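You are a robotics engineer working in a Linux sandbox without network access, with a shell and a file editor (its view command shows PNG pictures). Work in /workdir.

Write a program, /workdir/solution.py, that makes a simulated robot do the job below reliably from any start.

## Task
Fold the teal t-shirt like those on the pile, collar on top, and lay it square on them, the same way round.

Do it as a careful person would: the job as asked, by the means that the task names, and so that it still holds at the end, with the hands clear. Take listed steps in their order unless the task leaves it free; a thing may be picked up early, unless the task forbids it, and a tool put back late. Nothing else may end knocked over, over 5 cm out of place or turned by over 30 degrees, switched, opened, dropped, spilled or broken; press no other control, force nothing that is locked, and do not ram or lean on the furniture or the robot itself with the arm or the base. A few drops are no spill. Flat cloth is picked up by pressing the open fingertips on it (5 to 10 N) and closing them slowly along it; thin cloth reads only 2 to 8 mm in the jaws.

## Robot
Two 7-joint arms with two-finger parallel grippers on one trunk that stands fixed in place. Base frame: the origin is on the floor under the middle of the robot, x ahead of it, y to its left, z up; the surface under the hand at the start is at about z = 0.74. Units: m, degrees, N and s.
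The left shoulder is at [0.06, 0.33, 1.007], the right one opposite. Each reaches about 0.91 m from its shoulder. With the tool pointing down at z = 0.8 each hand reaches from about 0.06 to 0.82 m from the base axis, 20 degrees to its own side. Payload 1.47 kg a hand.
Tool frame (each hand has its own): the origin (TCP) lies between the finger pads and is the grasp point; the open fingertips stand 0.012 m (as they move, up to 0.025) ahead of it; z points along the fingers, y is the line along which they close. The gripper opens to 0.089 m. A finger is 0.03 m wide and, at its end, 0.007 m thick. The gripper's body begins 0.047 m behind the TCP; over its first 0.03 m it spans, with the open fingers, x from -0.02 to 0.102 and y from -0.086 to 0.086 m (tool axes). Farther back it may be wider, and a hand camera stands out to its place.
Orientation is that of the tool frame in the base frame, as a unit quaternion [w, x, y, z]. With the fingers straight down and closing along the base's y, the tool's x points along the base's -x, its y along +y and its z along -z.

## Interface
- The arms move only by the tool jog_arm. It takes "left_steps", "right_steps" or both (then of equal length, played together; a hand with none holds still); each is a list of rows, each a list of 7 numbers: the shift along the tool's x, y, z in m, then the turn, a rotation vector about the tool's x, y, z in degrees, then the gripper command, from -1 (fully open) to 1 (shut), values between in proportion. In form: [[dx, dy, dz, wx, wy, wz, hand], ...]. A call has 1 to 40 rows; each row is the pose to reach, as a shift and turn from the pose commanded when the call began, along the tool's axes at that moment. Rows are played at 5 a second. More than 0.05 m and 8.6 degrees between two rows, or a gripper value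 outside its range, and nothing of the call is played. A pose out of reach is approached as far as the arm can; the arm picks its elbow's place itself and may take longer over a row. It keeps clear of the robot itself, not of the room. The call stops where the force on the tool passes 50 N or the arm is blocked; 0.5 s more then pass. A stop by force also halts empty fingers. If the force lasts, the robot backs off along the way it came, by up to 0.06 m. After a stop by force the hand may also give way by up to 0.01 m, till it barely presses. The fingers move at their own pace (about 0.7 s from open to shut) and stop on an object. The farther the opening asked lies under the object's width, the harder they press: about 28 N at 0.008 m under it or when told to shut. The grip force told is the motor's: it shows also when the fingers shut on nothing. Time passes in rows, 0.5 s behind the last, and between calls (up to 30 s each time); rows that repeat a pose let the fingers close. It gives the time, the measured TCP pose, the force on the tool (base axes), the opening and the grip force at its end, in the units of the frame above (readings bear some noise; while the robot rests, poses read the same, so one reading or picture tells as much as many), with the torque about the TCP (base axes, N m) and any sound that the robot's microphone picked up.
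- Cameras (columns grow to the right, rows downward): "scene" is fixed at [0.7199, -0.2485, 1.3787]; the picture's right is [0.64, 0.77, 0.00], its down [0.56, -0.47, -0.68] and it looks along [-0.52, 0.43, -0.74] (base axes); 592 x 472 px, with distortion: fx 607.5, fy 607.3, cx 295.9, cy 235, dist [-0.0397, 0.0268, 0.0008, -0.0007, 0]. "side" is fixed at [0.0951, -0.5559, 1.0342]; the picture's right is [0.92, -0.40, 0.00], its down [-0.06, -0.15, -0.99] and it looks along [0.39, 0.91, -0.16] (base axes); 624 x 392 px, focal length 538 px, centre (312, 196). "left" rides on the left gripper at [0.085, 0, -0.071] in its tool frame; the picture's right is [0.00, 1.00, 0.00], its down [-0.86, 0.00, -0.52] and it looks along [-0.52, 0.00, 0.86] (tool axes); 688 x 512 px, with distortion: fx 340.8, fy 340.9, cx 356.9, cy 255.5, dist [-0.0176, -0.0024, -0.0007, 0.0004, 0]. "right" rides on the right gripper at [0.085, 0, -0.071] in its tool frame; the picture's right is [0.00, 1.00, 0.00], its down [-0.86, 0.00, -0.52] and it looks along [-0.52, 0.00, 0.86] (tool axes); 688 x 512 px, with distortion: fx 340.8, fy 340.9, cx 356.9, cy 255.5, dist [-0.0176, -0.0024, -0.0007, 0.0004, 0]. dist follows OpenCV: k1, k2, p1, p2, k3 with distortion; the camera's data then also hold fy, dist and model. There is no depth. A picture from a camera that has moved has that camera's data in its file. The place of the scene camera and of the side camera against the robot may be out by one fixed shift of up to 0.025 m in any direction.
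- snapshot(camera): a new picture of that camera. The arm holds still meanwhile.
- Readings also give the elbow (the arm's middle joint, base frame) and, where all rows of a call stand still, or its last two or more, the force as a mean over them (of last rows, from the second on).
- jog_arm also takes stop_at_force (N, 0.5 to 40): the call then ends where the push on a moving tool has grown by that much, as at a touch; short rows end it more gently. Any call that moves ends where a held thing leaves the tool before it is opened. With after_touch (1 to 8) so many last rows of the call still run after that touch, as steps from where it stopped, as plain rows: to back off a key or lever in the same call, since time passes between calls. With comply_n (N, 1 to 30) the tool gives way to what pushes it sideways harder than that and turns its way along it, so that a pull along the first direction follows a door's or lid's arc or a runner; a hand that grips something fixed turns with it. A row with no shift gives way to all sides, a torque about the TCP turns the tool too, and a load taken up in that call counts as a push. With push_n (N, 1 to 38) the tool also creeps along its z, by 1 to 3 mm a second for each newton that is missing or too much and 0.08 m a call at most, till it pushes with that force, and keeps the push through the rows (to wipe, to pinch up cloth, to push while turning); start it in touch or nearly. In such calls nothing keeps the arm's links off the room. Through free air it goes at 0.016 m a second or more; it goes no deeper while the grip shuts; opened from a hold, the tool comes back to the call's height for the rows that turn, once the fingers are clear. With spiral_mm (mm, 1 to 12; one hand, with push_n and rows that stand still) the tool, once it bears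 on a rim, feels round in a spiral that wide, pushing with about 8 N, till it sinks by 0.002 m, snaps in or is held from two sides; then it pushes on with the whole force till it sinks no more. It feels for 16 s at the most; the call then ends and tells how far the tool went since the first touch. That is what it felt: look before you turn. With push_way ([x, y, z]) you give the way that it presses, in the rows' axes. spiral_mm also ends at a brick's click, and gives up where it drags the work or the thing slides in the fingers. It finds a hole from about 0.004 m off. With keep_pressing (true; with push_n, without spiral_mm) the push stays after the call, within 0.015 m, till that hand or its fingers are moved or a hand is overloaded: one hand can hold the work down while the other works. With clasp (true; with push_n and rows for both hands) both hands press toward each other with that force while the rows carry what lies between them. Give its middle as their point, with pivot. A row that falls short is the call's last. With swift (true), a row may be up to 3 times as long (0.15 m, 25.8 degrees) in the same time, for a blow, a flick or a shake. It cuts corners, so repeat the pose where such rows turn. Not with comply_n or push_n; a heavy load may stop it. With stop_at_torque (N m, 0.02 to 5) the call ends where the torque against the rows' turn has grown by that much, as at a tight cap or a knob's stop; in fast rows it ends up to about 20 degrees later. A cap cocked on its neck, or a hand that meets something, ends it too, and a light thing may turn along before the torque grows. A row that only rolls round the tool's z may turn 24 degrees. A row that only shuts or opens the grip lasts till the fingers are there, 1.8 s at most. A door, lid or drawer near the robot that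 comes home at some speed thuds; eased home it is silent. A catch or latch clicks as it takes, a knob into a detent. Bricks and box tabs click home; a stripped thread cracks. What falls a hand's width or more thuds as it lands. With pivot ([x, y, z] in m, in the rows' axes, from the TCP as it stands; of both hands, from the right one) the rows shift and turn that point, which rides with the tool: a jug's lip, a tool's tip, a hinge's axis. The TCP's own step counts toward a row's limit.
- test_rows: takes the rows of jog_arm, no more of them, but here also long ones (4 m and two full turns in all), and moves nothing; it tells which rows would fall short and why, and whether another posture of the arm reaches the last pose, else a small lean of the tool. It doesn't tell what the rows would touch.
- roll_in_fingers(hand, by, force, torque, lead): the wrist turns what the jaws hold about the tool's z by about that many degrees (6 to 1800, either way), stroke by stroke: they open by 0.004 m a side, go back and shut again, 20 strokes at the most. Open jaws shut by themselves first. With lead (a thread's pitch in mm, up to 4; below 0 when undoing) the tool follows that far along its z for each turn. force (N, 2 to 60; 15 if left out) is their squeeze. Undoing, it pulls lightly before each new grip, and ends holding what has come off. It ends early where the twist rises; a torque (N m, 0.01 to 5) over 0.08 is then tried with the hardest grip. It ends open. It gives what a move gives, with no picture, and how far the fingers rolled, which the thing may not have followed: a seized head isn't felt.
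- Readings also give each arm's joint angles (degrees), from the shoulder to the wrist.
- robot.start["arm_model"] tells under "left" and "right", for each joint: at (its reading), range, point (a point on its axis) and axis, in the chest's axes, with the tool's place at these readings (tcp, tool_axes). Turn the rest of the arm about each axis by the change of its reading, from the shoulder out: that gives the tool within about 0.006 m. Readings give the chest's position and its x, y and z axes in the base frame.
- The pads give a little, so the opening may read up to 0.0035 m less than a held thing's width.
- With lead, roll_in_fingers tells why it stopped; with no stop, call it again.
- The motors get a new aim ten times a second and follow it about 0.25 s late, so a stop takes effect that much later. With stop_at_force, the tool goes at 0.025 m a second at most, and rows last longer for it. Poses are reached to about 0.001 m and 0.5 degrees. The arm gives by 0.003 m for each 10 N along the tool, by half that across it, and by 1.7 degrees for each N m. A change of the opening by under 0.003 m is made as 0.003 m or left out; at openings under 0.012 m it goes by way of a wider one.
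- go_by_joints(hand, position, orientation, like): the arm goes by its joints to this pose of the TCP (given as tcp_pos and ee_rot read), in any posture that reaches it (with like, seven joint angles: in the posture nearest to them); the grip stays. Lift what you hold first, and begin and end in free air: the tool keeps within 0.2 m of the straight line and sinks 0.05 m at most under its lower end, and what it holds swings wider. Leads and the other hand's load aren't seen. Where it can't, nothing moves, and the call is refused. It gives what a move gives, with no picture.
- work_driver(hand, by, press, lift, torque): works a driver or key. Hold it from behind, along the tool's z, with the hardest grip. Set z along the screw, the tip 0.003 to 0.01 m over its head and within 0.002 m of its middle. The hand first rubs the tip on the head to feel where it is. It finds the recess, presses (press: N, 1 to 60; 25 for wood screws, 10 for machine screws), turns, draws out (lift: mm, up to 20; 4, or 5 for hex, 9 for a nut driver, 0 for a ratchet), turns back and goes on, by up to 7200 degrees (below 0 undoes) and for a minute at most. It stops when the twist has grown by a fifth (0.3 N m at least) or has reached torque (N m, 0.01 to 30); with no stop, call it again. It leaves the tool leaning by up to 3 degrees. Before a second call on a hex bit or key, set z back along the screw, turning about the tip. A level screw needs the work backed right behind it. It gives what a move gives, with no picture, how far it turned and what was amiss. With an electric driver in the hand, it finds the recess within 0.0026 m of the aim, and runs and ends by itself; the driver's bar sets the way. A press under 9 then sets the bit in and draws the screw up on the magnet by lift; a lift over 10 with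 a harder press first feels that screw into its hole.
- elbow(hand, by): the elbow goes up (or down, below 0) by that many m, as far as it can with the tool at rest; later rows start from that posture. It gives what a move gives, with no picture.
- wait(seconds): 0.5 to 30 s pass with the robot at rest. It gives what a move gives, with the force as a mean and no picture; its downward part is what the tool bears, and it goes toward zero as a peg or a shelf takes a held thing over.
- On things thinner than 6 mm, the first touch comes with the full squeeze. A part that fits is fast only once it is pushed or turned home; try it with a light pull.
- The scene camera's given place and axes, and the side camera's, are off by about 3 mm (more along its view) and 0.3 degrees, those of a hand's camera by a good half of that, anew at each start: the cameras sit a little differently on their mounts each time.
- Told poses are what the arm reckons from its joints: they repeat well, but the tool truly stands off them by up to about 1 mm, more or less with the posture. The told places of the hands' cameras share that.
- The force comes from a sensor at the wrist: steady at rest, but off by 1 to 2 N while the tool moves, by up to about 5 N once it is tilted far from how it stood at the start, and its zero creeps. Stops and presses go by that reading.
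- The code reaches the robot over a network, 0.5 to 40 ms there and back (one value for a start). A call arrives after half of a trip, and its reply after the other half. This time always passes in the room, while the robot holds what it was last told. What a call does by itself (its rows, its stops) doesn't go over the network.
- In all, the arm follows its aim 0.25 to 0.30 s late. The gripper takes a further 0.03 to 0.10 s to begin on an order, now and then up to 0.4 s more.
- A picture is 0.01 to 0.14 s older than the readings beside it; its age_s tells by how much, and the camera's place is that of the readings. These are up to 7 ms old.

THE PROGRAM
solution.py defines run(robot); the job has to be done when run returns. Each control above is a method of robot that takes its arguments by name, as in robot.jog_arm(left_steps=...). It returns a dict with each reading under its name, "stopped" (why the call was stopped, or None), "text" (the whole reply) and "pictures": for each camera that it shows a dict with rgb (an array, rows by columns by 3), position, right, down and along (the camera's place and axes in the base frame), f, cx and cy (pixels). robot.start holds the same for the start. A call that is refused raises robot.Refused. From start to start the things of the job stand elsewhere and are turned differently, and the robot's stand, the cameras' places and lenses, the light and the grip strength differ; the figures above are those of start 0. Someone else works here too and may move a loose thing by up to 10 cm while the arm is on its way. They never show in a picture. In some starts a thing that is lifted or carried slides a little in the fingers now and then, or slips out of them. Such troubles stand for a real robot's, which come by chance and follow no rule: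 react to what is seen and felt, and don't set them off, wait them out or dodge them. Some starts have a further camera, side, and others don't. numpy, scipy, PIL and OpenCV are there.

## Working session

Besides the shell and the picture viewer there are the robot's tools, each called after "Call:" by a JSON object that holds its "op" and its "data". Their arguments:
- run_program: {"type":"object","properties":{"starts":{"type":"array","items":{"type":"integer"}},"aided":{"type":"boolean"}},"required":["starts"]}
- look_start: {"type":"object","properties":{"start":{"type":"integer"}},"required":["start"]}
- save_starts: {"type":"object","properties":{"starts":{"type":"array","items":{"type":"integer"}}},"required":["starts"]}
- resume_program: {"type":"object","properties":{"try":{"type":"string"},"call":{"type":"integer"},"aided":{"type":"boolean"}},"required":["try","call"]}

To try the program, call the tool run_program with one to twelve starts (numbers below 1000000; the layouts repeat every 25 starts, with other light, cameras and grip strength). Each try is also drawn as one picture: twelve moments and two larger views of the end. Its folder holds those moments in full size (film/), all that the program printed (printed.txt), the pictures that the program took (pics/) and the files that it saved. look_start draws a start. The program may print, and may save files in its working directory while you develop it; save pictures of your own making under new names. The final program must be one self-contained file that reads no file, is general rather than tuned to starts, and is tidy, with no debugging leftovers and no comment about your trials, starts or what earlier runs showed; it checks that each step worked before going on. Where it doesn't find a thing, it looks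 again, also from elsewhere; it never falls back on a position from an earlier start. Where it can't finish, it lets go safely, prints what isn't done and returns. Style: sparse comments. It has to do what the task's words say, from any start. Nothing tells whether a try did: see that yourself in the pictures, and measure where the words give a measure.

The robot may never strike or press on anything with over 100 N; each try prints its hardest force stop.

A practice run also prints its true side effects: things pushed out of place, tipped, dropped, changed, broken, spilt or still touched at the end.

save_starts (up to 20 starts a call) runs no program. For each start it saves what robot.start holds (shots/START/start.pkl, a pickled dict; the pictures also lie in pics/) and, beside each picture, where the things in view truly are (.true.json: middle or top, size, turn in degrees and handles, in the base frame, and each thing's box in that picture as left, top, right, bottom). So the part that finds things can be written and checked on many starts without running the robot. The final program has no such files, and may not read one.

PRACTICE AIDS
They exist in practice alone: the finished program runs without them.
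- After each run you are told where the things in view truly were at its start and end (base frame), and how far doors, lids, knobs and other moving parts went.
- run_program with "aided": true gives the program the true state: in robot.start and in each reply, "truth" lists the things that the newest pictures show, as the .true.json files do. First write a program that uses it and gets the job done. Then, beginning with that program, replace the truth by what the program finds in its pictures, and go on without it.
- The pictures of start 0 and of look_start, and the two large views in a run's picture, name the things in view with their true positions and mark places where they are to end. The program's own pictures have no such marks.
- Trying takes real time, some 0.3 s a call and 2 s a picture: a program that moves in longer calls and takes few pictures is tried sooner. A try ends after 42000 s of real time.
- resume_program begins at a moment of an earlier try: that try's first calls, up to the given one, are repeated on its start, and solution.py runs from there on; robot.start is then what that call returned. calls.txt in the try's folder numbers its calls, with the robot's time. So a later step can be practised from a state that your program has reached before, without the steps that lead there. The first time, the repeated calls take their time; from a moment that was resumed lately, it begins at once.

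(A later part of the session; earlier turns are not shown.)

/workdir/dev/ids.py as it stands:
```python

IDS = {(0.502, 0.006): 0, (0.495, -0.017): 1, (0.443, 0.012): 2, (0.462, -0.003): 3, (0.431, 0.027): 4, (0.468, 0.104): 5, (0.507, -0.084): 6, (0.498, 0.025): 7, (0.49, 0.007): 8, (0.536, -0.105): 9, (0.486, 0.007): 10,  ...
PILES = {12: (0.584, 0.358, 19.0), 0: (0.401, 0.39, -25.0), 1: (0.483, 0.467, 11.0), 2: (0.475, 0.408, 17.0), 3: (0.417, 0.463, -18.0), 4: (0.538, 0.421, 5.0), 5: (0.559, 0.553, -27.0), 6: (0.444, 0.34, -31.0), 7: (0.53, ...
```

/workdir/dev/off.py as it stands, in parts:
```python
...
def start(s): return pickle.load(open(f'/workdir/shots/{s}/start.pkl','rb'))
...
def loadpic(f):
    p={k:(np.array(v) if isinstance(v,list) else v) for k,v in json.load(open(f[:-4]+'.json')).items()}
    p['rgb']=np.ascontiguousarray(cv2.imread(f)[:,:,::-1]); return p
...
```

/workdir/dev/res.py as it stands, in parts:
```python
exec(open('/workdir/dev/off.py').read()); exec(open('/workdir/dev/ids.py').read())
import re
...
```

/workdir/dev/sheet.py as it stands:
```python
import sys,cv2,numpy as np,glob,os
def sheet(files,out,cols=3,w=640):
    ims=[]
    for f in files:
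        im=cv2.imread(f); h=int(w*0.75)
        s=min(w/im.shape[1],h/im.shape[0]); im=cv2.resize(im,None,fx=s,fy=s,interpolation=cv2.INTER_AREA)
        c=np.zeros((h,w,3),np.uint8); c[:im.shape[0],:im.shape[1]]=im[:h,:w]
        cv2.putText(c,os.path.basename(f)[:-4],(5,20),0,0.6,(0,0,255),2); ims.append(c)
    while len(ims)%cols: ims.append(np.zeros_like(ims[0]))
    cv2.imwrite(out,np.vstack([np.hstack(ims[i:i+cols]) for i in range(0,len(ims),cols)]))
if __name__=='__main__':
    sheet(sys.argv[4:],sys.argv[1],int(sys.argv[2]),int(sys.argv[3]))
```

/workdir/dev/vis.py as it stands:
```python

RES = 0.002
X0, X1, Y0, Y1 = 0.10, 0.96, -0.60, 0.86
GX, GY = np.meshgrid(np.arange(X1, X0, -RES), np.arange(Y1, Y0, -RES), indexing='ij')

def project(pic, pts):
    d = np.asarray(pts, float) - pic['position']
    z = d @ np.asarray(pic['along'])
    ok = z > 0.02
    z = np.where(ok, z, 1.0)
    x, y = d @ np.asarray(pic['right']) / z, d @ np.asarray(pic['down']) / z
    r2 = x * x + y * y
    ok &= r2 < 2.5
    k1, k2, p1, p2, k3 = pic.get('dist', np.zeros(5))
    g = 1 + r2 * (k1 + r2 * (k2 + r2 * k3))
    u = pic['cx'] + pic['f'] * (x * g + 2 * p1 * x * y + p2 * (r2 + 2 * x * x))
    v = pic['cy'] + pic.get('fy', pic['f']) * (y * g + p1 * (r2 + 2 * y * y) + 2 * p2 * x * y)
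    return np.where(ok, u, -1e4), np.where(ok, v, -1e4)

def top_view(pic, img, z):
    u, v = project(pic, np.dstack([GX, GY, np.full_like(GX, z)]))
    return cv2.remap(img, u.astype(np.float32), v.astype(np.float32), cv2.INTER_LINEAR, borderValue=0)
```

```bash
cd /workdir; for s in 2 3 9 6 10 21 4 8 14; do echo == $s; grep -E '^(flare|then|tucked|pile  |pile now)' runs/016_start$s/log.txt | cut -c1-130; done; sed -n 1,200p runs/016_start21/calls.txt | tail -25 | cut -c1-200
```

```text
== 2
pile      t= 64.8 [ 835] ((0.4398 0.3955 0.7774) F(0.4777 0.4069 0.7820 17.3)) | (0.5894 0.4004 1.0514) o0.0888 g0 F0 24,16,-42,87
pile now  t= 91.3 [1204] (F(0.4765 0.4094 0.7820 17.6)) | (0.5488 0.4864 1.0551) o0.0073 g20 F0 3,-8,-25,118,13,52,77 | (0.5738 0.
flare     t=101.9 [1345] (0 0.1116 -0.0814) | (0.4976 0.3444 1.0227) o0.0888 g0 F0 2,-2,5,110,-18,81,119 | (0.3979 -0.1999 0.9757)
tucked    t=106.8 [1362] (1 0.0550) | (0.5034 0.5065 0.8080) o0.0399 g1 F1 -11,16,-10,126,5,38,82 | (0.3982 -0.1997 0.9758) o0.000
then      t=110.1 [1376] (1 0.0983 -0.0820) | (0.4973 0.3471 1.0229) o0.0888 g0 F0 4,-2,3,110,-18,81,119 | (0.3981 -0.1996 0.9758)
== 3
pile      t= 58.5 [ 710] ((0.3794 0.4759 0.7732) F(0.4169 0.4621 0.7820 -17.6)) | (0.5890 0.4804 1.0518) o0.0888 g0 F1 16,23,-47,8
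pile now  t= 83.3 [1058] (F(0.4166 0.4613 0.7820 -17.9)) | (0.5194 0.4838 1.0558) o0.0076 g16 F2 2,-5,-29,111,21,69,36 | (0.4890 0
flare     t= 93.5 [1220] (0 0.1040 -0.0993) | (0.3980 0.4015 1.0226) o0.0888 g0 F0 -2,-32,2,141,-20,66,79 | (0.3992 -0.1990 0.9758
tucked    t= 98.8 [1249] (1 0.0443) | (0.4850 0.5320 0.8074) o0.0405 g0 F3 -8,15,-18,128,7,38,42 | (0.4000 -0.1999 0.9757) o0.0000
then      t=101.4 [1264] (1 0.1007 -0.0993) | (0.3959 0.4014 1.0229) o0.0888 g0 F1 -2,-33,1,141,-20,66,79 | (0.4000 -0.2000 0.9757
tucked    t=105.9 [1279] (1 0.0516) | (0.4930 0.5292 0.8082) o0.0400 g0 F0 -7,16,-18,126,8,39,41 | (0.4000 -0.1998 0.9757) o0.0000
then      t=109.2 [1291] (2 0.0964 -0.0992) | (0.3982 0.4007 1.0219) o0.0888 g0 F1 2,-32,-2,140,-22,67,81 | (0.4000 -0.1998 0.9757
tucked    t=112.6 [1307] (-1 0.0550) | (0.4437 0.3626 0.8080) o0.0397 g0 F1 5,1,-10,146,0,33,67 | (0.4000 -0.1998 0.9757) o0.0000 
then      t=115.0 [1318] (3 0.0964 -0.0915) | (0.3964 0.4012 1.0237) o0.0888 g0 F1 2,-33,-2,141,-22,67,80 | (0.4002 -0.1995 0.9756
== 9
pile      t= 61.8 [ 841] ((0.3791 0.3197 0.7776) F(0.4173 0.3201 0.7820 2.8)) | (0.5894 0.3233 1.0521) o0.0888 g0 F0 31,13,-39,90,
pile now  t= 87.7 [1182] (F(0.4227 0.3194 0.7820 2.7)) | (0.5070 0.3770 1.0554) o0.0076 g16 F1 14,-21,-23,129,7,53,79 | (0.5124 0.
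flare     t= 98.8 [1341] (0 0.1033 -0.0892) | (0.4210 0.2579 1.0241) o0.0888 g0 F1 3,-16,17,124,-14,80,116 | (0.4015 -0.1993 0.973
tucked    t=103.6 [1357] (1 0.0550) | (0.4682 0.4095 0.8082) o0.0400 g0 F1 -5,6,-6,140,1,35,81 | (0.4012 -0.1995 0.9740) o0.0000 g
then      t=106.2 [1369] (1 0.0934 -0.0899) | (0.4198 0.2571 1.0237) o0.0888 g0 F0 3,-16,17,124,-14,79,116 | (0.4012 -0.1994 0.974
== 6
pile      t= 59.5 [ 751] ((0.4110 0.3594 0.7690) F(0.4460 0.3371 0.7820 -30.7)) | (0.5904 0.3616 1.0524) o0.0888 g0 F0 30,15,-44,8
pile now  t= 83.4 [1089] (F(0.4470 0.3368 0.7820 -30.9)) | (0.5551 0.3367 1.0531) o0.0072 g17 F1 -4,3,-11,104,30,78,33 | (0.4988 0
flare     t= 94.6 [1270] (0 0.1053 -0.0987) | (0.4139 0.2812 1.0231) o0.0888 g0 F1 -1,-30,17,138,-12,66,78 | (0.3998 -0.1999 0.976
tucked    t= 98.7 [1293] (1 0.0550) | (0.5377 0.3836 0.8075) o0.0400 g0 F0 -8,16,1,126,-1,38,53 | (0.3998 -0.1996 0.9763) o0.0000 
then      t=101.3 [1312] (1 0.0934 -0.0994) | (0.4118 0.2829 1.0222) o0.0888 g0 F1 1,-30,15,138,-13,66,79 | (0.3998 -0.1996 0.9762
tucked    t=104.6 [1328] (-1 0.0501) | (0.4451 0.2369 0.8069) o0.0404 g0 F1 2,3,12,144,-1,33,74 | (0.3998 -0.1996 0.9763) o0.0000 
then      t=106.7 [1339] (2 0.0947 -0.0904) | (0.4140 0.2826 1.0241) o0.0888 g0 F1 0,-29,16,137,-12,66,78 | (0.3998 -0.1996 0.9763
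== 10
pile      t= 61.0 [ 846] ((0.4572 0.4503 0.7759) F(0.4930 0.4334 0.7820 -23.0)) | (0.5910 0.4544 1.0514) o0.0889 g0 F1 29,27,-63,8
pile      t= 71.1 [ 855] ((0.4402 0.4105 0.7748) F(0.4758 0.3930 0.7820 -23.1)) | (0.6094 0.4129 1.0518) o0.0889 g0 F0 0,18,-16,81
pile now  t= 95.2 [1185] (F(0.4756 0.3929 0.7820 -23.6)) | (0.5824 0.4075 1.0544) o0.0072 g21 F3 -1,10,-22,95,33,81,34 | (0.5388 0
flare     t=106.0 [1327] (0 0.1049 -0.0879) | (0.4506 0.3340 1.0238) o0.0889 g0 F1 7,-22,2,132,-20,66,84 | (0.4005 -0.1993 0.9753)
tucked    t=110.3 [1342] (1 0.0550) | (0.5609 0.4514 0.8081) o0.0403 g0 F1 -2,22,-12,118,6,41,49 | (0.4007 -0.1993 0.9753) o0.0000
then      t=113.0 [1354] (1 0.0947 -0.0887) | (0.4508 0.3337 1.0234) o0.0889 g0 F1 9,-22,1,132,-21,66,85 | (0.4008 -0.1993 0.9753)
== 21
pile      t= 58.1 [ 652] ((0.4733 0.4000 0.7761) F(0.5128 0.4067 0.7820 11.1)) | (0.5928 0.4031 1.0529) o0.0884 g0 F0 37,24,-63,85
pile now  t= 83.8 [1027] (F(0.5127 0.4071 0.7820 11.3)) | (0.5922 0.4771 1.0550) o0.0073 g19 F1 4,1,-25,108,18,55,70 | (0.6037 0.3
flare     t= 93.5 [1201] (0 0.0895 -0.1000) | (0.5247 0.3435 1.0236) o0.0889 g0 F1 7,2,1,106,-19,79,113 | (0.4020 -0.1996 0.9745) 
tucked    t= 96.9 [1221] (-1 0.0400) | (0.5686 0.3280 0.8071) o0.0395 g0 F1 0,20,-0,119,0,41,101 | (0.4021 -0.2002 0.9745) o0.0000
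then      t= 98.9 [1233] (1 0.1091 -0.0841) | (0.5241 0.3445 1.0226) o0.0889 g0 F1 8,1,-1,107,-19,78,114 | (0.4021 -0.1999 0.9745)
tucked    t=103.0 [1252] (1 0.0534) | (0.5492 0.5020 0.8081) o0.0400 g0 F0 -8,22,-12,117,6,42,77 | (0.4019 -0.2000 0.9745) o0.0000
then      t=105.5 [1271] (2 0.1048 -0.0857) | (0.5252 0.3437 1.0228) o0.0889 g0 F1 10,2,-3,106,-19,79,114 | (0.4019 -0.2001 0.9745
tucked    t=109.5 [1284] (1 0.0490) | (0.5434 0.5008 0.8065) o0.0400 g0 F0 -7,22,-13,118,7,41,76 | (0.4019 -0.2003 0.9745) o0.0000
then      t=112.0 [1300] (3 0.1048 -0.0860) | (0.5252 0.3448 1.0233) o0.0889 g0 F1 11,2,-4,106,-19,79,114 | (0.4019 -0.2001 0.9745
== 4
pile      t= 54.6 [ 613] ((0.4997 0.4192 0.7767) F(0.5397 0.4219 0.7820 5.4)) | (0.6194 0.4235 1.0528) o0.0887 g0 F0 24,29,-54,75,
pile now  t= 82.7 [1015] (F(0.5375 0.4231 0.7820 5.5)) | (0.6161 0.4700 1.0562) o0.0071 g19 F1 4,6,-25,102,23,58,63 | (0.6155 0.36
flare     t= 94.0 [1198] (0 0.1005 -0.1076) | (0.5468 0.3598 1.0239) o0.0887 g0 F1 14,4,-9,104,-19,77,106 | (0.4011 -0.1994 0.9771
tucked    t= 98.4 [1232] (-1 0.0550) | (0.6027 0.3399 0.8074) o0.0405 g0 F0 5,26,-7,111,4,44,92 | (0.4010 -0.1995 0.9770) o0.0000 
then      t=100.5 [1243] (1 0.1261 -0.0773) | (0.5449 0.3588 1.0228) o0.0884 g0 F1 15,4,-9,105,-20,76,106 | (0.4010 -0.1994 0.9770
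tucked    t=104.9 [1265] (1 0.0439) | (0.5758 0.5120 0.8083) o0.0401 g0 F1 -5,27,-16,110,10,45,69 | (0.4010 -0.1995 0.9770) o0.000
then      t=107.4 [1279] (2 0.1116 -0.0789) | (0.5469 0.3596 1.0236) o0.0887 g0 F1 16,4,-11,104,-19,77,106 | (0.4011 -0.1994 0.977
tucked    t=111.5 [1294] (1 0.0461) | (0.5775 0.5120 0.8084) o0.0401 g0 F0 -4,28,-16,109,11,45,68 | (0.4010 -0.1995 0.9770) o0.000
then      t=114.2 [1308] (3 0.1120 -0.0780) | (0.5448 0.3583 1.0238) o0.0887 g0 F1 17,4,-12,105,-20,76,106 | (0.4010 -0.1996 0.977
== 8
pile      t= 55.1 [ 682] ((0.4095 0.4537 0.7748) F(0.4492 0.4557 0.7820 4.8)) | (0.5891 0.4575 1.0526) o0.0888 g0 F0 24,24,-55,82,
pile now  t= 81.4 [1049] (F(0.4502 0.4529 0.7820 4.6)) | (0.5369 0.5170 1.0549) o0.0075 g14 F1 4,-5,-31,113,19,59,57 | (0.5369 0.4
flare     t= 93.3 [1233] (0 0.1039 -0.0989) | (0.4543 0.3932 1.0234) o0.0888 g0 F1 -2,-15,3,124,-20,73,102 | (0.4005 -0.2006 0.974
tucked    t= 97.9 [1251] (1 0.0550) | (0.4965 0.5466 0.8083) o0.0404 g0 F1 -13,17,-13,124,6,39,64 | (0.4004 -0.2006 0.9746) o0.000
then      t=101.2 [1266] (1 0.0870 -0.1138) | (0.4553 0.3919 1.0217) o0.0888 g0 F0 0,-14,2,124,-20,74,103 | (0.4004 -0.2005 0.9745
tucked    t=104.7 [1282] (-1 0.0541) | (0.5098 0.3738 0.8074) o0.0396 g0 F1 -3,12,-3,132,1,37,88 | (0.4004 -0.2005 0.9745) o0.0000
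then      t=107.0 [1293] (2 0.0878 -0.0996) | (0.4543 0.3914 1.0232) o0.0888 g0 F0 0,-14,2,124,-20,74,103 | (0.4003 -0.2003 0.9746
tucked    t=111.1 [1308] (-1 0.0374) | (0.4945 0.3713 0.8077) o0.0396 g0 F1 -2,9,-4,135,1,36,89 | (0.4003 -0.2002 0.9746) o0.0000 
then      t=113.8 [1320] (3 0.0878 -0.0996) | (0.4535 0.3930 1.0226) o0.0884 g0 F1 0,-15,2,125,-20,73,103 | (0.4002 -0.2002 0.9746
== 14
pile      t= 67.0 [ 926] ((0.4080 0.3344 0.7736) F(0.4458 0.3219 0.7820 -14.9)) | (0.5895 0.3365 1.0512) o0.0888 g0 F1 41,17,-54,9
pile now  t= 92.3 [1240] (F(0.4403 0.3174 0.7820 -15.1)) | (0.5487 0.3510 1.0559) o0.0076 g25 F1 13,-9,-21,117,18,59,57 | (0.5217 
flare     t=102.2 [1358] (0 0.0929 -0.1123) | (0.4296 0.2598 1.0234) o0.0888 g0 F0 7,-20,14,128,-16,73,100 | (0.4003 -0.2003 0.974
tucked    t=105.9 [1372] (-1 0.0550) | (0.4766 0.2240 0.8076) o0.0400 g0 F1 5,8,9,137,-2,35,91 | (0.4001 -0.2000 0.9744) o0.0000 g
then      t=108.0 [1379] (1 0.1179 -0.0826) | (0.4286 0.2609 1.0217) o0.0885 g0 F1 6,-20,14,129,-16,73,100 | (0.4003 -0.1998 0.974
tucked    t=112.3 [1393] (1 0.0550) | (0.5212 0.3911 0.8078) o0.0400 g0 F1 -2,13,-5,129,2,37,66 | (0.4002 -0.1998 0.9743) o0.0000 
then      t=114.9 [1403] (2 0.1019 -0.0840) | (0.4296 0.2598 1.0228) o0.0888 g0 F1 8,-19,12,128,-17,73,100 | (0.4000 -0.1999 0.974
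tucked    t=118.8 [1414] (1 0.0077) | (0.4759 0.4036 0.8078) o0.0392 g0 F1 -0,7,-10,138,2,35,63 | (0.3999 -0.2000 0.9743) o0.0000 
then      t=121.1 [1425] (3 0.1024 -0.0844) | (0.4290 0.2606 1.0233) o0.0885 g0 F1 8,-20,13,128,-16,73,100 | (0.4000 -0.1999 0.974
44 83.8 s snapshot
45 83.8 s snapshot
46 83.9 s snapshot
47 83.9 s snapshot
48 83.9 s snapshot
49 88.4 s jog_arm
50 88.4 s snapshot
51 90.3 s jog_arm
52 93.5 s jog_arm
53 93.5 s snapshot
54 93.5 s snapshot
55 93.6 s snapshot
56 95.4 s jog_arm
57 96.9 s jog_arm
58 98.9 s jog_arm
59 98.9 s snapshot
60 101.2 s jog_arm
61 103.0 s jog_arm
62 105.5 s jog_arm
63 105.5 s snapshot
64 107.7 s jog_arm
65 109.5 s jog_arm
66 112.0 s jog_arm
67 112.0 s snapshot
68 112.1 s snapshot
```

```bash
cd /workdir; python3 dev/res.py 016 end 0 2 7 21 3 9 6 10 13 | grep -o 'top.*'; ls runs/016_start0 runs/016_start0/pics runs/016_start0/film; cat runs/016_start0/printed.txt; cat dev/sh.sh; ls runs/016_start*/end_side.png
```

```text
top 0.818
top 0.82
top 0.822
top 0.817
top 0.821
top 0.817
top 0.815
top 0.817
top 0.817
runs/016_start0:
calls.txt
end_left.json
end_left.png
end_side.json
end_side.png
film
film.png
hang_side.json
hang_side.png
laid_side.json
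laid_side.png
log.txt
mid_left.json
mid_left.png
mid_right.json
mid_right.png
over_left.json
over_left.png
over_right.json
over_right.png
over_side.json
over_side.png
pics
printed.txt
solution.py

runs/016_start0/film:
00_0s.png
01_10s.png
02_27s.png
03_35s.png
04_40s.png
05_49s.png
06_62s.png
07_67s.png
08_75s.png
09_81s.png
10_94s.png
11_94s.png

runs/016_start0/pics:
000_left.json
000_left.png
000_right.json
000_right.png
000_scene.json
000_scene.png
000_side.json
000_side.png
002_left.json
002_left.png
003_right.json
003_right.png
009_left.json
009_left.png
010_right.json
010_right.png
019_left.json
019_left.png
020_right.json
020_right.png
024_left.json
024_left.png
025_right.json
025_right.png
031_left.json
031_left.png
032_right.json
032_right.png
035_left.json
035_left.png
037_left.json
037_left.png
044_left.json
044_left.png
045_right.json
045_right.png
049_side.json
049_side.png
052_left.json
052_left.png
053_right.json
053_right.png
055_left.json
055_left.png
056_right.json
056_right.png
057_side.json
057_side.png
058_right.json
058_right.png
059_left.json
059_left.png
062_side.json
062_side.png
066_side.json
066_side.png
067_left.json
067_left.png
068_left.json
068_left.png
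#!/bin/bash
# sh.sh run name cols width out starts...
r=$1; n=$2; c=$3; w=$4; o=$5; shift 5; fs=""
for s in "$@"; do for m in ${n//,/ }; do f=/workdir/runs/${r}_start$s/$m.png; [ -f $f ] && cp $f /tmp/${s}_$m.png && fs="$fs /tmp/${s}_$m.png"; done; done
python3 /workdir/dev/sheet.py /workdir/my/$o.png $c $w $fs
runs/016_start0/end_side.png
runs/016_start10/end_side.png
runs/016_start13/end_side.png
runs/016_start14/end_side.png
runs/016_start2/end_side.png
runs/016_start21/end_side.png
runs/016_start3/end_side.png
runs/016_start4/end_side.png
runs/016_start6/end_side.png
runs/016_start7/end_side.png
runs/016_start8/end_side.png
runs/016_start9/end_side.png
```

```bash
cd /workdir; cat > dev/side.py <<'E'
exec(open('/workdir/dev/off.py').read()); exec(open('/workdir/dev/ids.py').read())
run=sys.argv[1]; ims=[]
for s in map(int,sys.argv[2:]):
    p=loadpic(f'/workdir/runs/{run}_start{s}/end_side.png'); px,py,pa=PILES[s%25]
    u,v=project(p,np.array([[px,py,0.78]])); u,v=int(u[0]),int(v[0])
    im=cv2.copyMakeBorder(p['rgb'][:,:,::-1],100,100,100,100,0)[v+100-45:v+100+40,u+100-90:u+100+90]
    im=cv2.resize(im,None,fx=3,fy=3,interpolation=cv2.INTER_CUBIC); cv2.putText(im,str(s),(5,20),0,0.7,(0,0,255),2); ims.append(im)
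while len(ims)%3: ims.append(ims[0]*0)
cv2.imwrite('/workdir/my/side.png',np.vstack([np.hstack(ims[i:i+3]) for i in range(0,len(ims),3)]))
E
python3 dev/side.py 016 0 2 7 21 3 9 6 10 13; python3 - <<'E'
import json
print(open('/workdir/runs/016_start0/pics/000_scene.json').read()[:600])
import glob
for f in glob.glob('/workdir/shots/0/pics/*scene.true.json'): print(open(f).read()[:2500])
E
```

```text
{"position": [0.7199, -0.2485, 1.3787], "right": [0.641, 0.7675, 0.0], "down": [0.565, -0.4718, -0.6769], "along": [-0.5196, 0.4339, -0.7361], "f": 607.5, "cx": 295.9, "cy": 235.0, "fy": 607.3, "dist": [-0.0397, 0.0268, 0.0008, -0.0007, 0], "model": "radial", "age_s": 0.129}
{"time_s": 0.0, "things": [{"name": "teal t-shirt", "centre": [0.502, 0.006, 0.742], "corners": [[0.267, -0.156, 0.742], [0.611, -0.249, 0.743], [0.622, 0.255, 0.743], [0.274, 0.177, 0.742]], "top_z": 0.749, "own_corners": [[0.274, 0.177, 0.742], [0.267, -0.156, 0.742], [0.611, -0.249, 0.743], [0.622, 0.255, 0.743]], "lies_open": 1.0, "neck": [0.705, 0.001, 0.742], "box": [111, 224, 550, 477]}, {"name": "folded teal t-shirt", "centre": [0.401, 0.39, 0.771], "size": [0.189, 0.229, 0.021], "yaw": -115.0, "tilt": 0, "foot_top_z": [0.761, 0.782], "box": [402, 138, 566, 254]}, {"name": "folded teal t-shirt", "centre": [0.4, 0.399, 0.75], "size": [0.189, 0.229, 0.021], "yaw": -117.0, "tilt": 0, "foot_top_z": [0.738, 0.762], "box": [404, 165, 562, 260]}, {"name": "steriliser tin", "centre": [0.413, -0.405, 0.765], "size": [0.2, 0.245, 0.05], "yaw": -90.0, "tilt": 0, "foot_top_z": [0.74, 0.79], "box": [-4, 427, 26, 476]}]}Traceback (most recent call last):
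  File "/workdir/dev/side.py", line 7, in <module>
    im=cv2.resize(im,None,fx=3,fy=3,interpolation=cv2.INTER_CUBIC); cv2.putText(im,str(s),(5,20),0,0.7,(0,0,255),2); ims.append(im)
cv2.error: OpenCV(4.12.0) /io/opencv/modules/imgproc/src/resize.cpp:4208: error: (-215:Assertion failed) !ssize.empty() in function 'resize'
```

View /workdir/my/side.png

```text
The path /workdir/my/side.png does not exist. Please provide a valid path.
```

```bash
cd /workdir; sed -i 's/100,100,100,100,0)\[v+100-45:v+100+40,u+100-90:u+100+90\]/300,300,300,300,0)[v+300-45:v+300+40,u+300-90:u+300+90]/' dev/side.py; python3 dev/side.py 016 0 2 7 21 3 9 6 10 13; cat runs/016_start0/end_side.json; echo; cat runs/016_start2/end_side.json
```

```text
{"position": [0.0951, -0.5559, 1.0342], "right": [0.9178, -0.3971, 0.0], "down": [-0.0642, -0.1483, -0.9868], "along": [0.3919, 0.9057, -0.1616], "f": 538.5, "cx": 312.0, "cy": 196.0, "age_s": 0.105}
{"position": [-0.0211, -0.9344, 1.1043], "right": [0.9245, -0.3811, 0.0], "down": [-0.0653, -0.1584, -0.9852], "along": [0.3754, 0.9109, -0.1713], "f": 538.5, "cx": 312.0, "cy": 196.0, "age_s": 0.019}Traceback (most recent call last):
  File "/workdir/dev/side.py", line 9, in <module>
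    cv2.imwrite('/workdir/my/side.png',np.vstack([np.hstack(ims[i:i+3]) for i in range(0,len(ims),3)]))
                                                  ~~~~~~~~~^^^^^^^^^^^^
    return _nx.concatenate(arrs, 1, dtype=dtype, casting=casting)
           ~~~~~~~~~~~~~~~^^^^^^^^^^^^^^^^^^^^^^^^^^^^^^^^^^^^^^^
ValueError: all the input array dimensions except for the concatenation axis must match exactly, but along dimension 0, the array at index 0 has size 255 and the array at index 2 has size 180
```

View /workdir/my/side.png

```text
The path /workdir/my/side.png does not exist. Please provide a valid path.
```

```bash
cd /workdir; sed -i 's/    im=cv2.copyMakeBorder/    if not 0<v<392 or not 0<u<624: continue\n    im=cv2.copyMakeBorder/' dev/side.py; python3 dev/side.py 016 0 2 7 21 3 9 6 10 13
```

```text
(no output)
```

View /workdir/my/side.png

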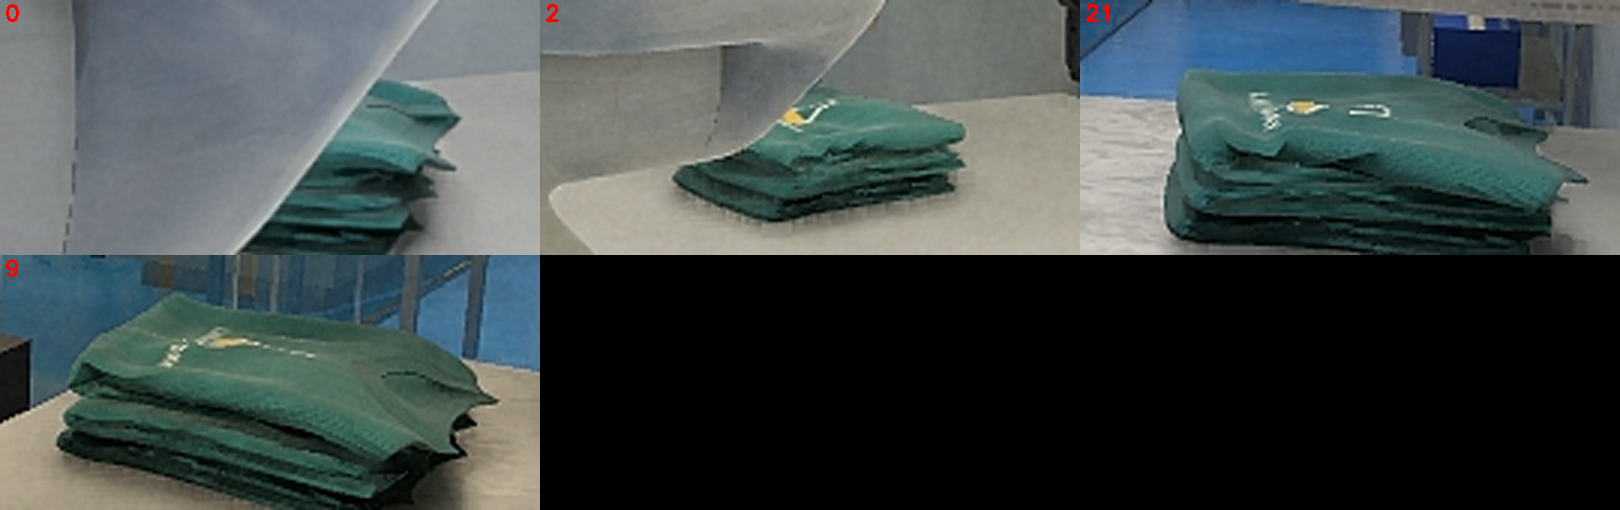

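```bash
cd /workdir; grep -hE '^(recognise|released)' runs/016_start{0,3,9}/log.txt | cut -c1-260; python3 - <<'E'
import pickle
s=pickle.load(open('/workdir/shots/0/start.pkl','rb'))
for h in ('left','right'): print([j['range'] for j in s['arm_model'][h]['joints']] if 'joints' in s['arm_model'][h] else s['arm_model'][h].keys())
E
cat dev/ids.py | cut -c1-900
```

```text
recognise t=  1.8 [   7] ((0.0000 0 F(0.2670 0.0071 0.7450 -1.1))) | (0.3545 0.2697 1.1820) o0.0888 g0 F0 36,-31,-15,108,-8,102,-159 | (0.3556 -0.1502 1.1819) o0.0888 g0 F1 50,-22,-14,102,-5,99,-143
released  t= 34.6 [ 487] () | (0.3674 0.1903 0.8414) o0.0504 g0 F0 32,-13,-8,154,-3,39,-62 | (0.3728 -0.1899 0.8419) o0.0504 g0 F0 3,-13,22,153,8,39,-72
recognise t= 36.4 [ 490] ((0.0000 1 F(0.4544 0.2030 0.7400 -89.8))) | (0.4556 0.1570 1.0519) o0.0885 g0 F0 37,-14,-18,119,10,70,-74 | (0.4560 -0.1588 1.0523) o0.0888 g0 F0 4,-13,11,118,18,72,-81
released  t= 50.7 [ 675] () | (0.5767 0.1827 0.8419) o0.0501 g0 F1 35,23,-21,110,10,49,-81 | (0.5705 -0.1970 0.8408) o0.0504 g0 F1 5,20,10,113,-5,47,-71
recognise t= 53.3 [ 678] ((0.0000 2 F(0.4906 0.2004 0.7400 -90.9))) | (0.4905 0.1520 1.0525) o0.0888 g0 F1 35,-7,-18,112,13,71,-77 | (0.4923 -0.1663 1.0526) o0.0888 g0 F1 1,-7,12,112,17,72,-82
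recognise t=  1.7 [   7] ((0.0000 0 F(0.2318 -0.0109 0.7450 2.3))) | (0.3549 0.2701 1.1819) o0.0888 g0 F0 36,-31,-15,108,-8,102,-159 | (0.3549 -0.1506 1.1822) o0.0888 g0 F0 82,-28,-33,102,-15,101,-132
released  t= 34.2 [ 488] () | (0.3674 0.1904 0.8411) o0.0497 g0 F0 40,-13,-16,154,-6,40,-60 | (0.3723 -0.1901 0.8423) o0.0500 g0 F0 3,-13,22,153,8,40,-73
recognise t= 36.0 [ 492] ((0.0052 1 F(0.4604 0.2088 0.7400 -90.2))) | (0.4545 0.1581 1.0524) o0.0888 g0 F1 41,-15,-22,120,9,69,-74 | (0.4549 -0.1575 1.0516) o0.0888 g0 F0 4,-14,11,119,18,71,-80
released  t= 51.7 [ 702] () | (0.5828 0.1883 0.8420) o0.0505 g0 F0 39,24,-26,109,14,50,-86 | (0.5757 -0.1917 0.8421) o0.0505 g0 F0 6,21,10,111,-5,48,-71
recognise t= 53.4 [ 705] ((0.0000 2 F(0.4877 0.2076 0.7400 -89.6))) | (0.4948 0.1560 1.0512) o0.0888 g0 F1 40,-7,-24,112,12,70,-77 | (0.4940 -0.1590 1.0516) o0.0888 g0 F0 2,-6,12,112,16,71,-81
recognise t=  2.0 [   6] ((0.0000 0 F(0.3034 -0.0838 0.7450 -4.5))) | (0.3550 0.2700 1.1818) o0.0888 g0 F0 60,-36,-28,108,-17,104,-148 | (0.3552 -0.1494 1.1816) o0.0888 g0 F0 81,-28,-33,102,-15,101,-132
released  t= 32.5 [ 536] () | (0.3675 0.1189 0.8428) o0.0500 g0 F1 42,-6,-8,147,-1,40,-53 | (0.3732 -0.2604 0.8430) o0.0500 g0 F0 -8,-18,21,156,10,41,-86
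recognise t= 34.3 [ 539] ((0.0000 1 F(0.4489 0.1384 0.7400 -88.9))) | (0.4544 0.0885 1.0515) o0.0888 g0 F0 45,-9,-18,115,11,67,-67 | (0.4551 -0.2277 1.0513) o0.0888 g0 F0 -8,-16,13,120,19,75,-91
released  t= 53.5 [ 833] () | (0.5714 0.1211 0.8407) o0.0496 g0 F0 41,26,-21,107,11,50,-75 | (0.5736 -0.2598 0.8424) o0.0496 g0 F1 -5,18,14,116,-6,46,-78
recognise t= 56.1 [ 836] ((0.0000 2 F(0.4767 0.1374 0.7400 -88.4))) | (0.4850 0.0871 1.0517) o0.0888 g0 F0 44,-4,-20,110,13,68,-69 | (0.4915 -0.2291 1.0519) o0.0888 g0 F0 -9,-9,14,114,18,75,-92
dict_keys(['at', 'range', 'point', 'axis', 'slides', 'tcp', 'tool_axes'])
dict_keys(['at', 'range', 'point', 'axis', 'slides', 'tcp', 'tool_axes'])

IDS = {(0.502, 0.006): 0, (0.495, -0.017): 1, (0.443, 0.012): 2, (0.462, -0.003): 3, (0.431, 0.027): 4, (0.468, 0.104): 5, (0.507, -0.084): 6, (0.498, 0.025): 7, (0.49, 0.007): 8, (0.536, -0.105): 9, (0.486, 0.007): 10, (0.467, 0.108): 11, (0.524, -0.123): 12, (0.509, -0.03): 13, (0.515, -0.078): 14, (0.491, -0.002): 15, (0.494, 0.012): 16, (0.501, -0.014): 17, (0.456, 0.045): 18, (0.482, 0.039): 19, (0.468, -0.003): 20, (0.504, 0.041): 21, (0.517, 0.025): 22, (0.437, -0.004): 23, (0.505, 0.031): 24}
PILES = {12: (0.584, 0.358, 19.0), 0: (0.401, 0.39, -25.0), 1: (0.483, 0.467, 11.0), 2: (0.475, 0.408, 17.0), 3: (0.417, 0.463, -18.0), 4: (0.538, 0.421, 5.0), 5: (0.559, 0.553, -27.0), 6: (0.444, 0.34, -31.0), 7: (0.53, 0.422, -14.0), 8: (0.449, 0.454, 4.0), 9: (0.422, 0.32, 2.0), 10: (0.492, 0.434, -23.0), 11: (0.373, 0.534, -7.0), 13: (0.518, 0.41, -20.0), 14: (0.443, 0.321, -15.0), 15: (0.511, 0.43, 3.0), 16: (0.508, 0.411, -8.0), 17: (0.472, 0.483, -9.0), 18: (0.471, 0.528, -10.0), 19: (0.409, 0.446, 20.0), 20: (0.556, 0.397, 19.0), 21: (0.511, 0.407, 11.0), 22: (0.419, 0.438, -9.0), 23: (0.541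, 0.367, 5.0), 24: (0.446, 0.473, 25.0)}
```

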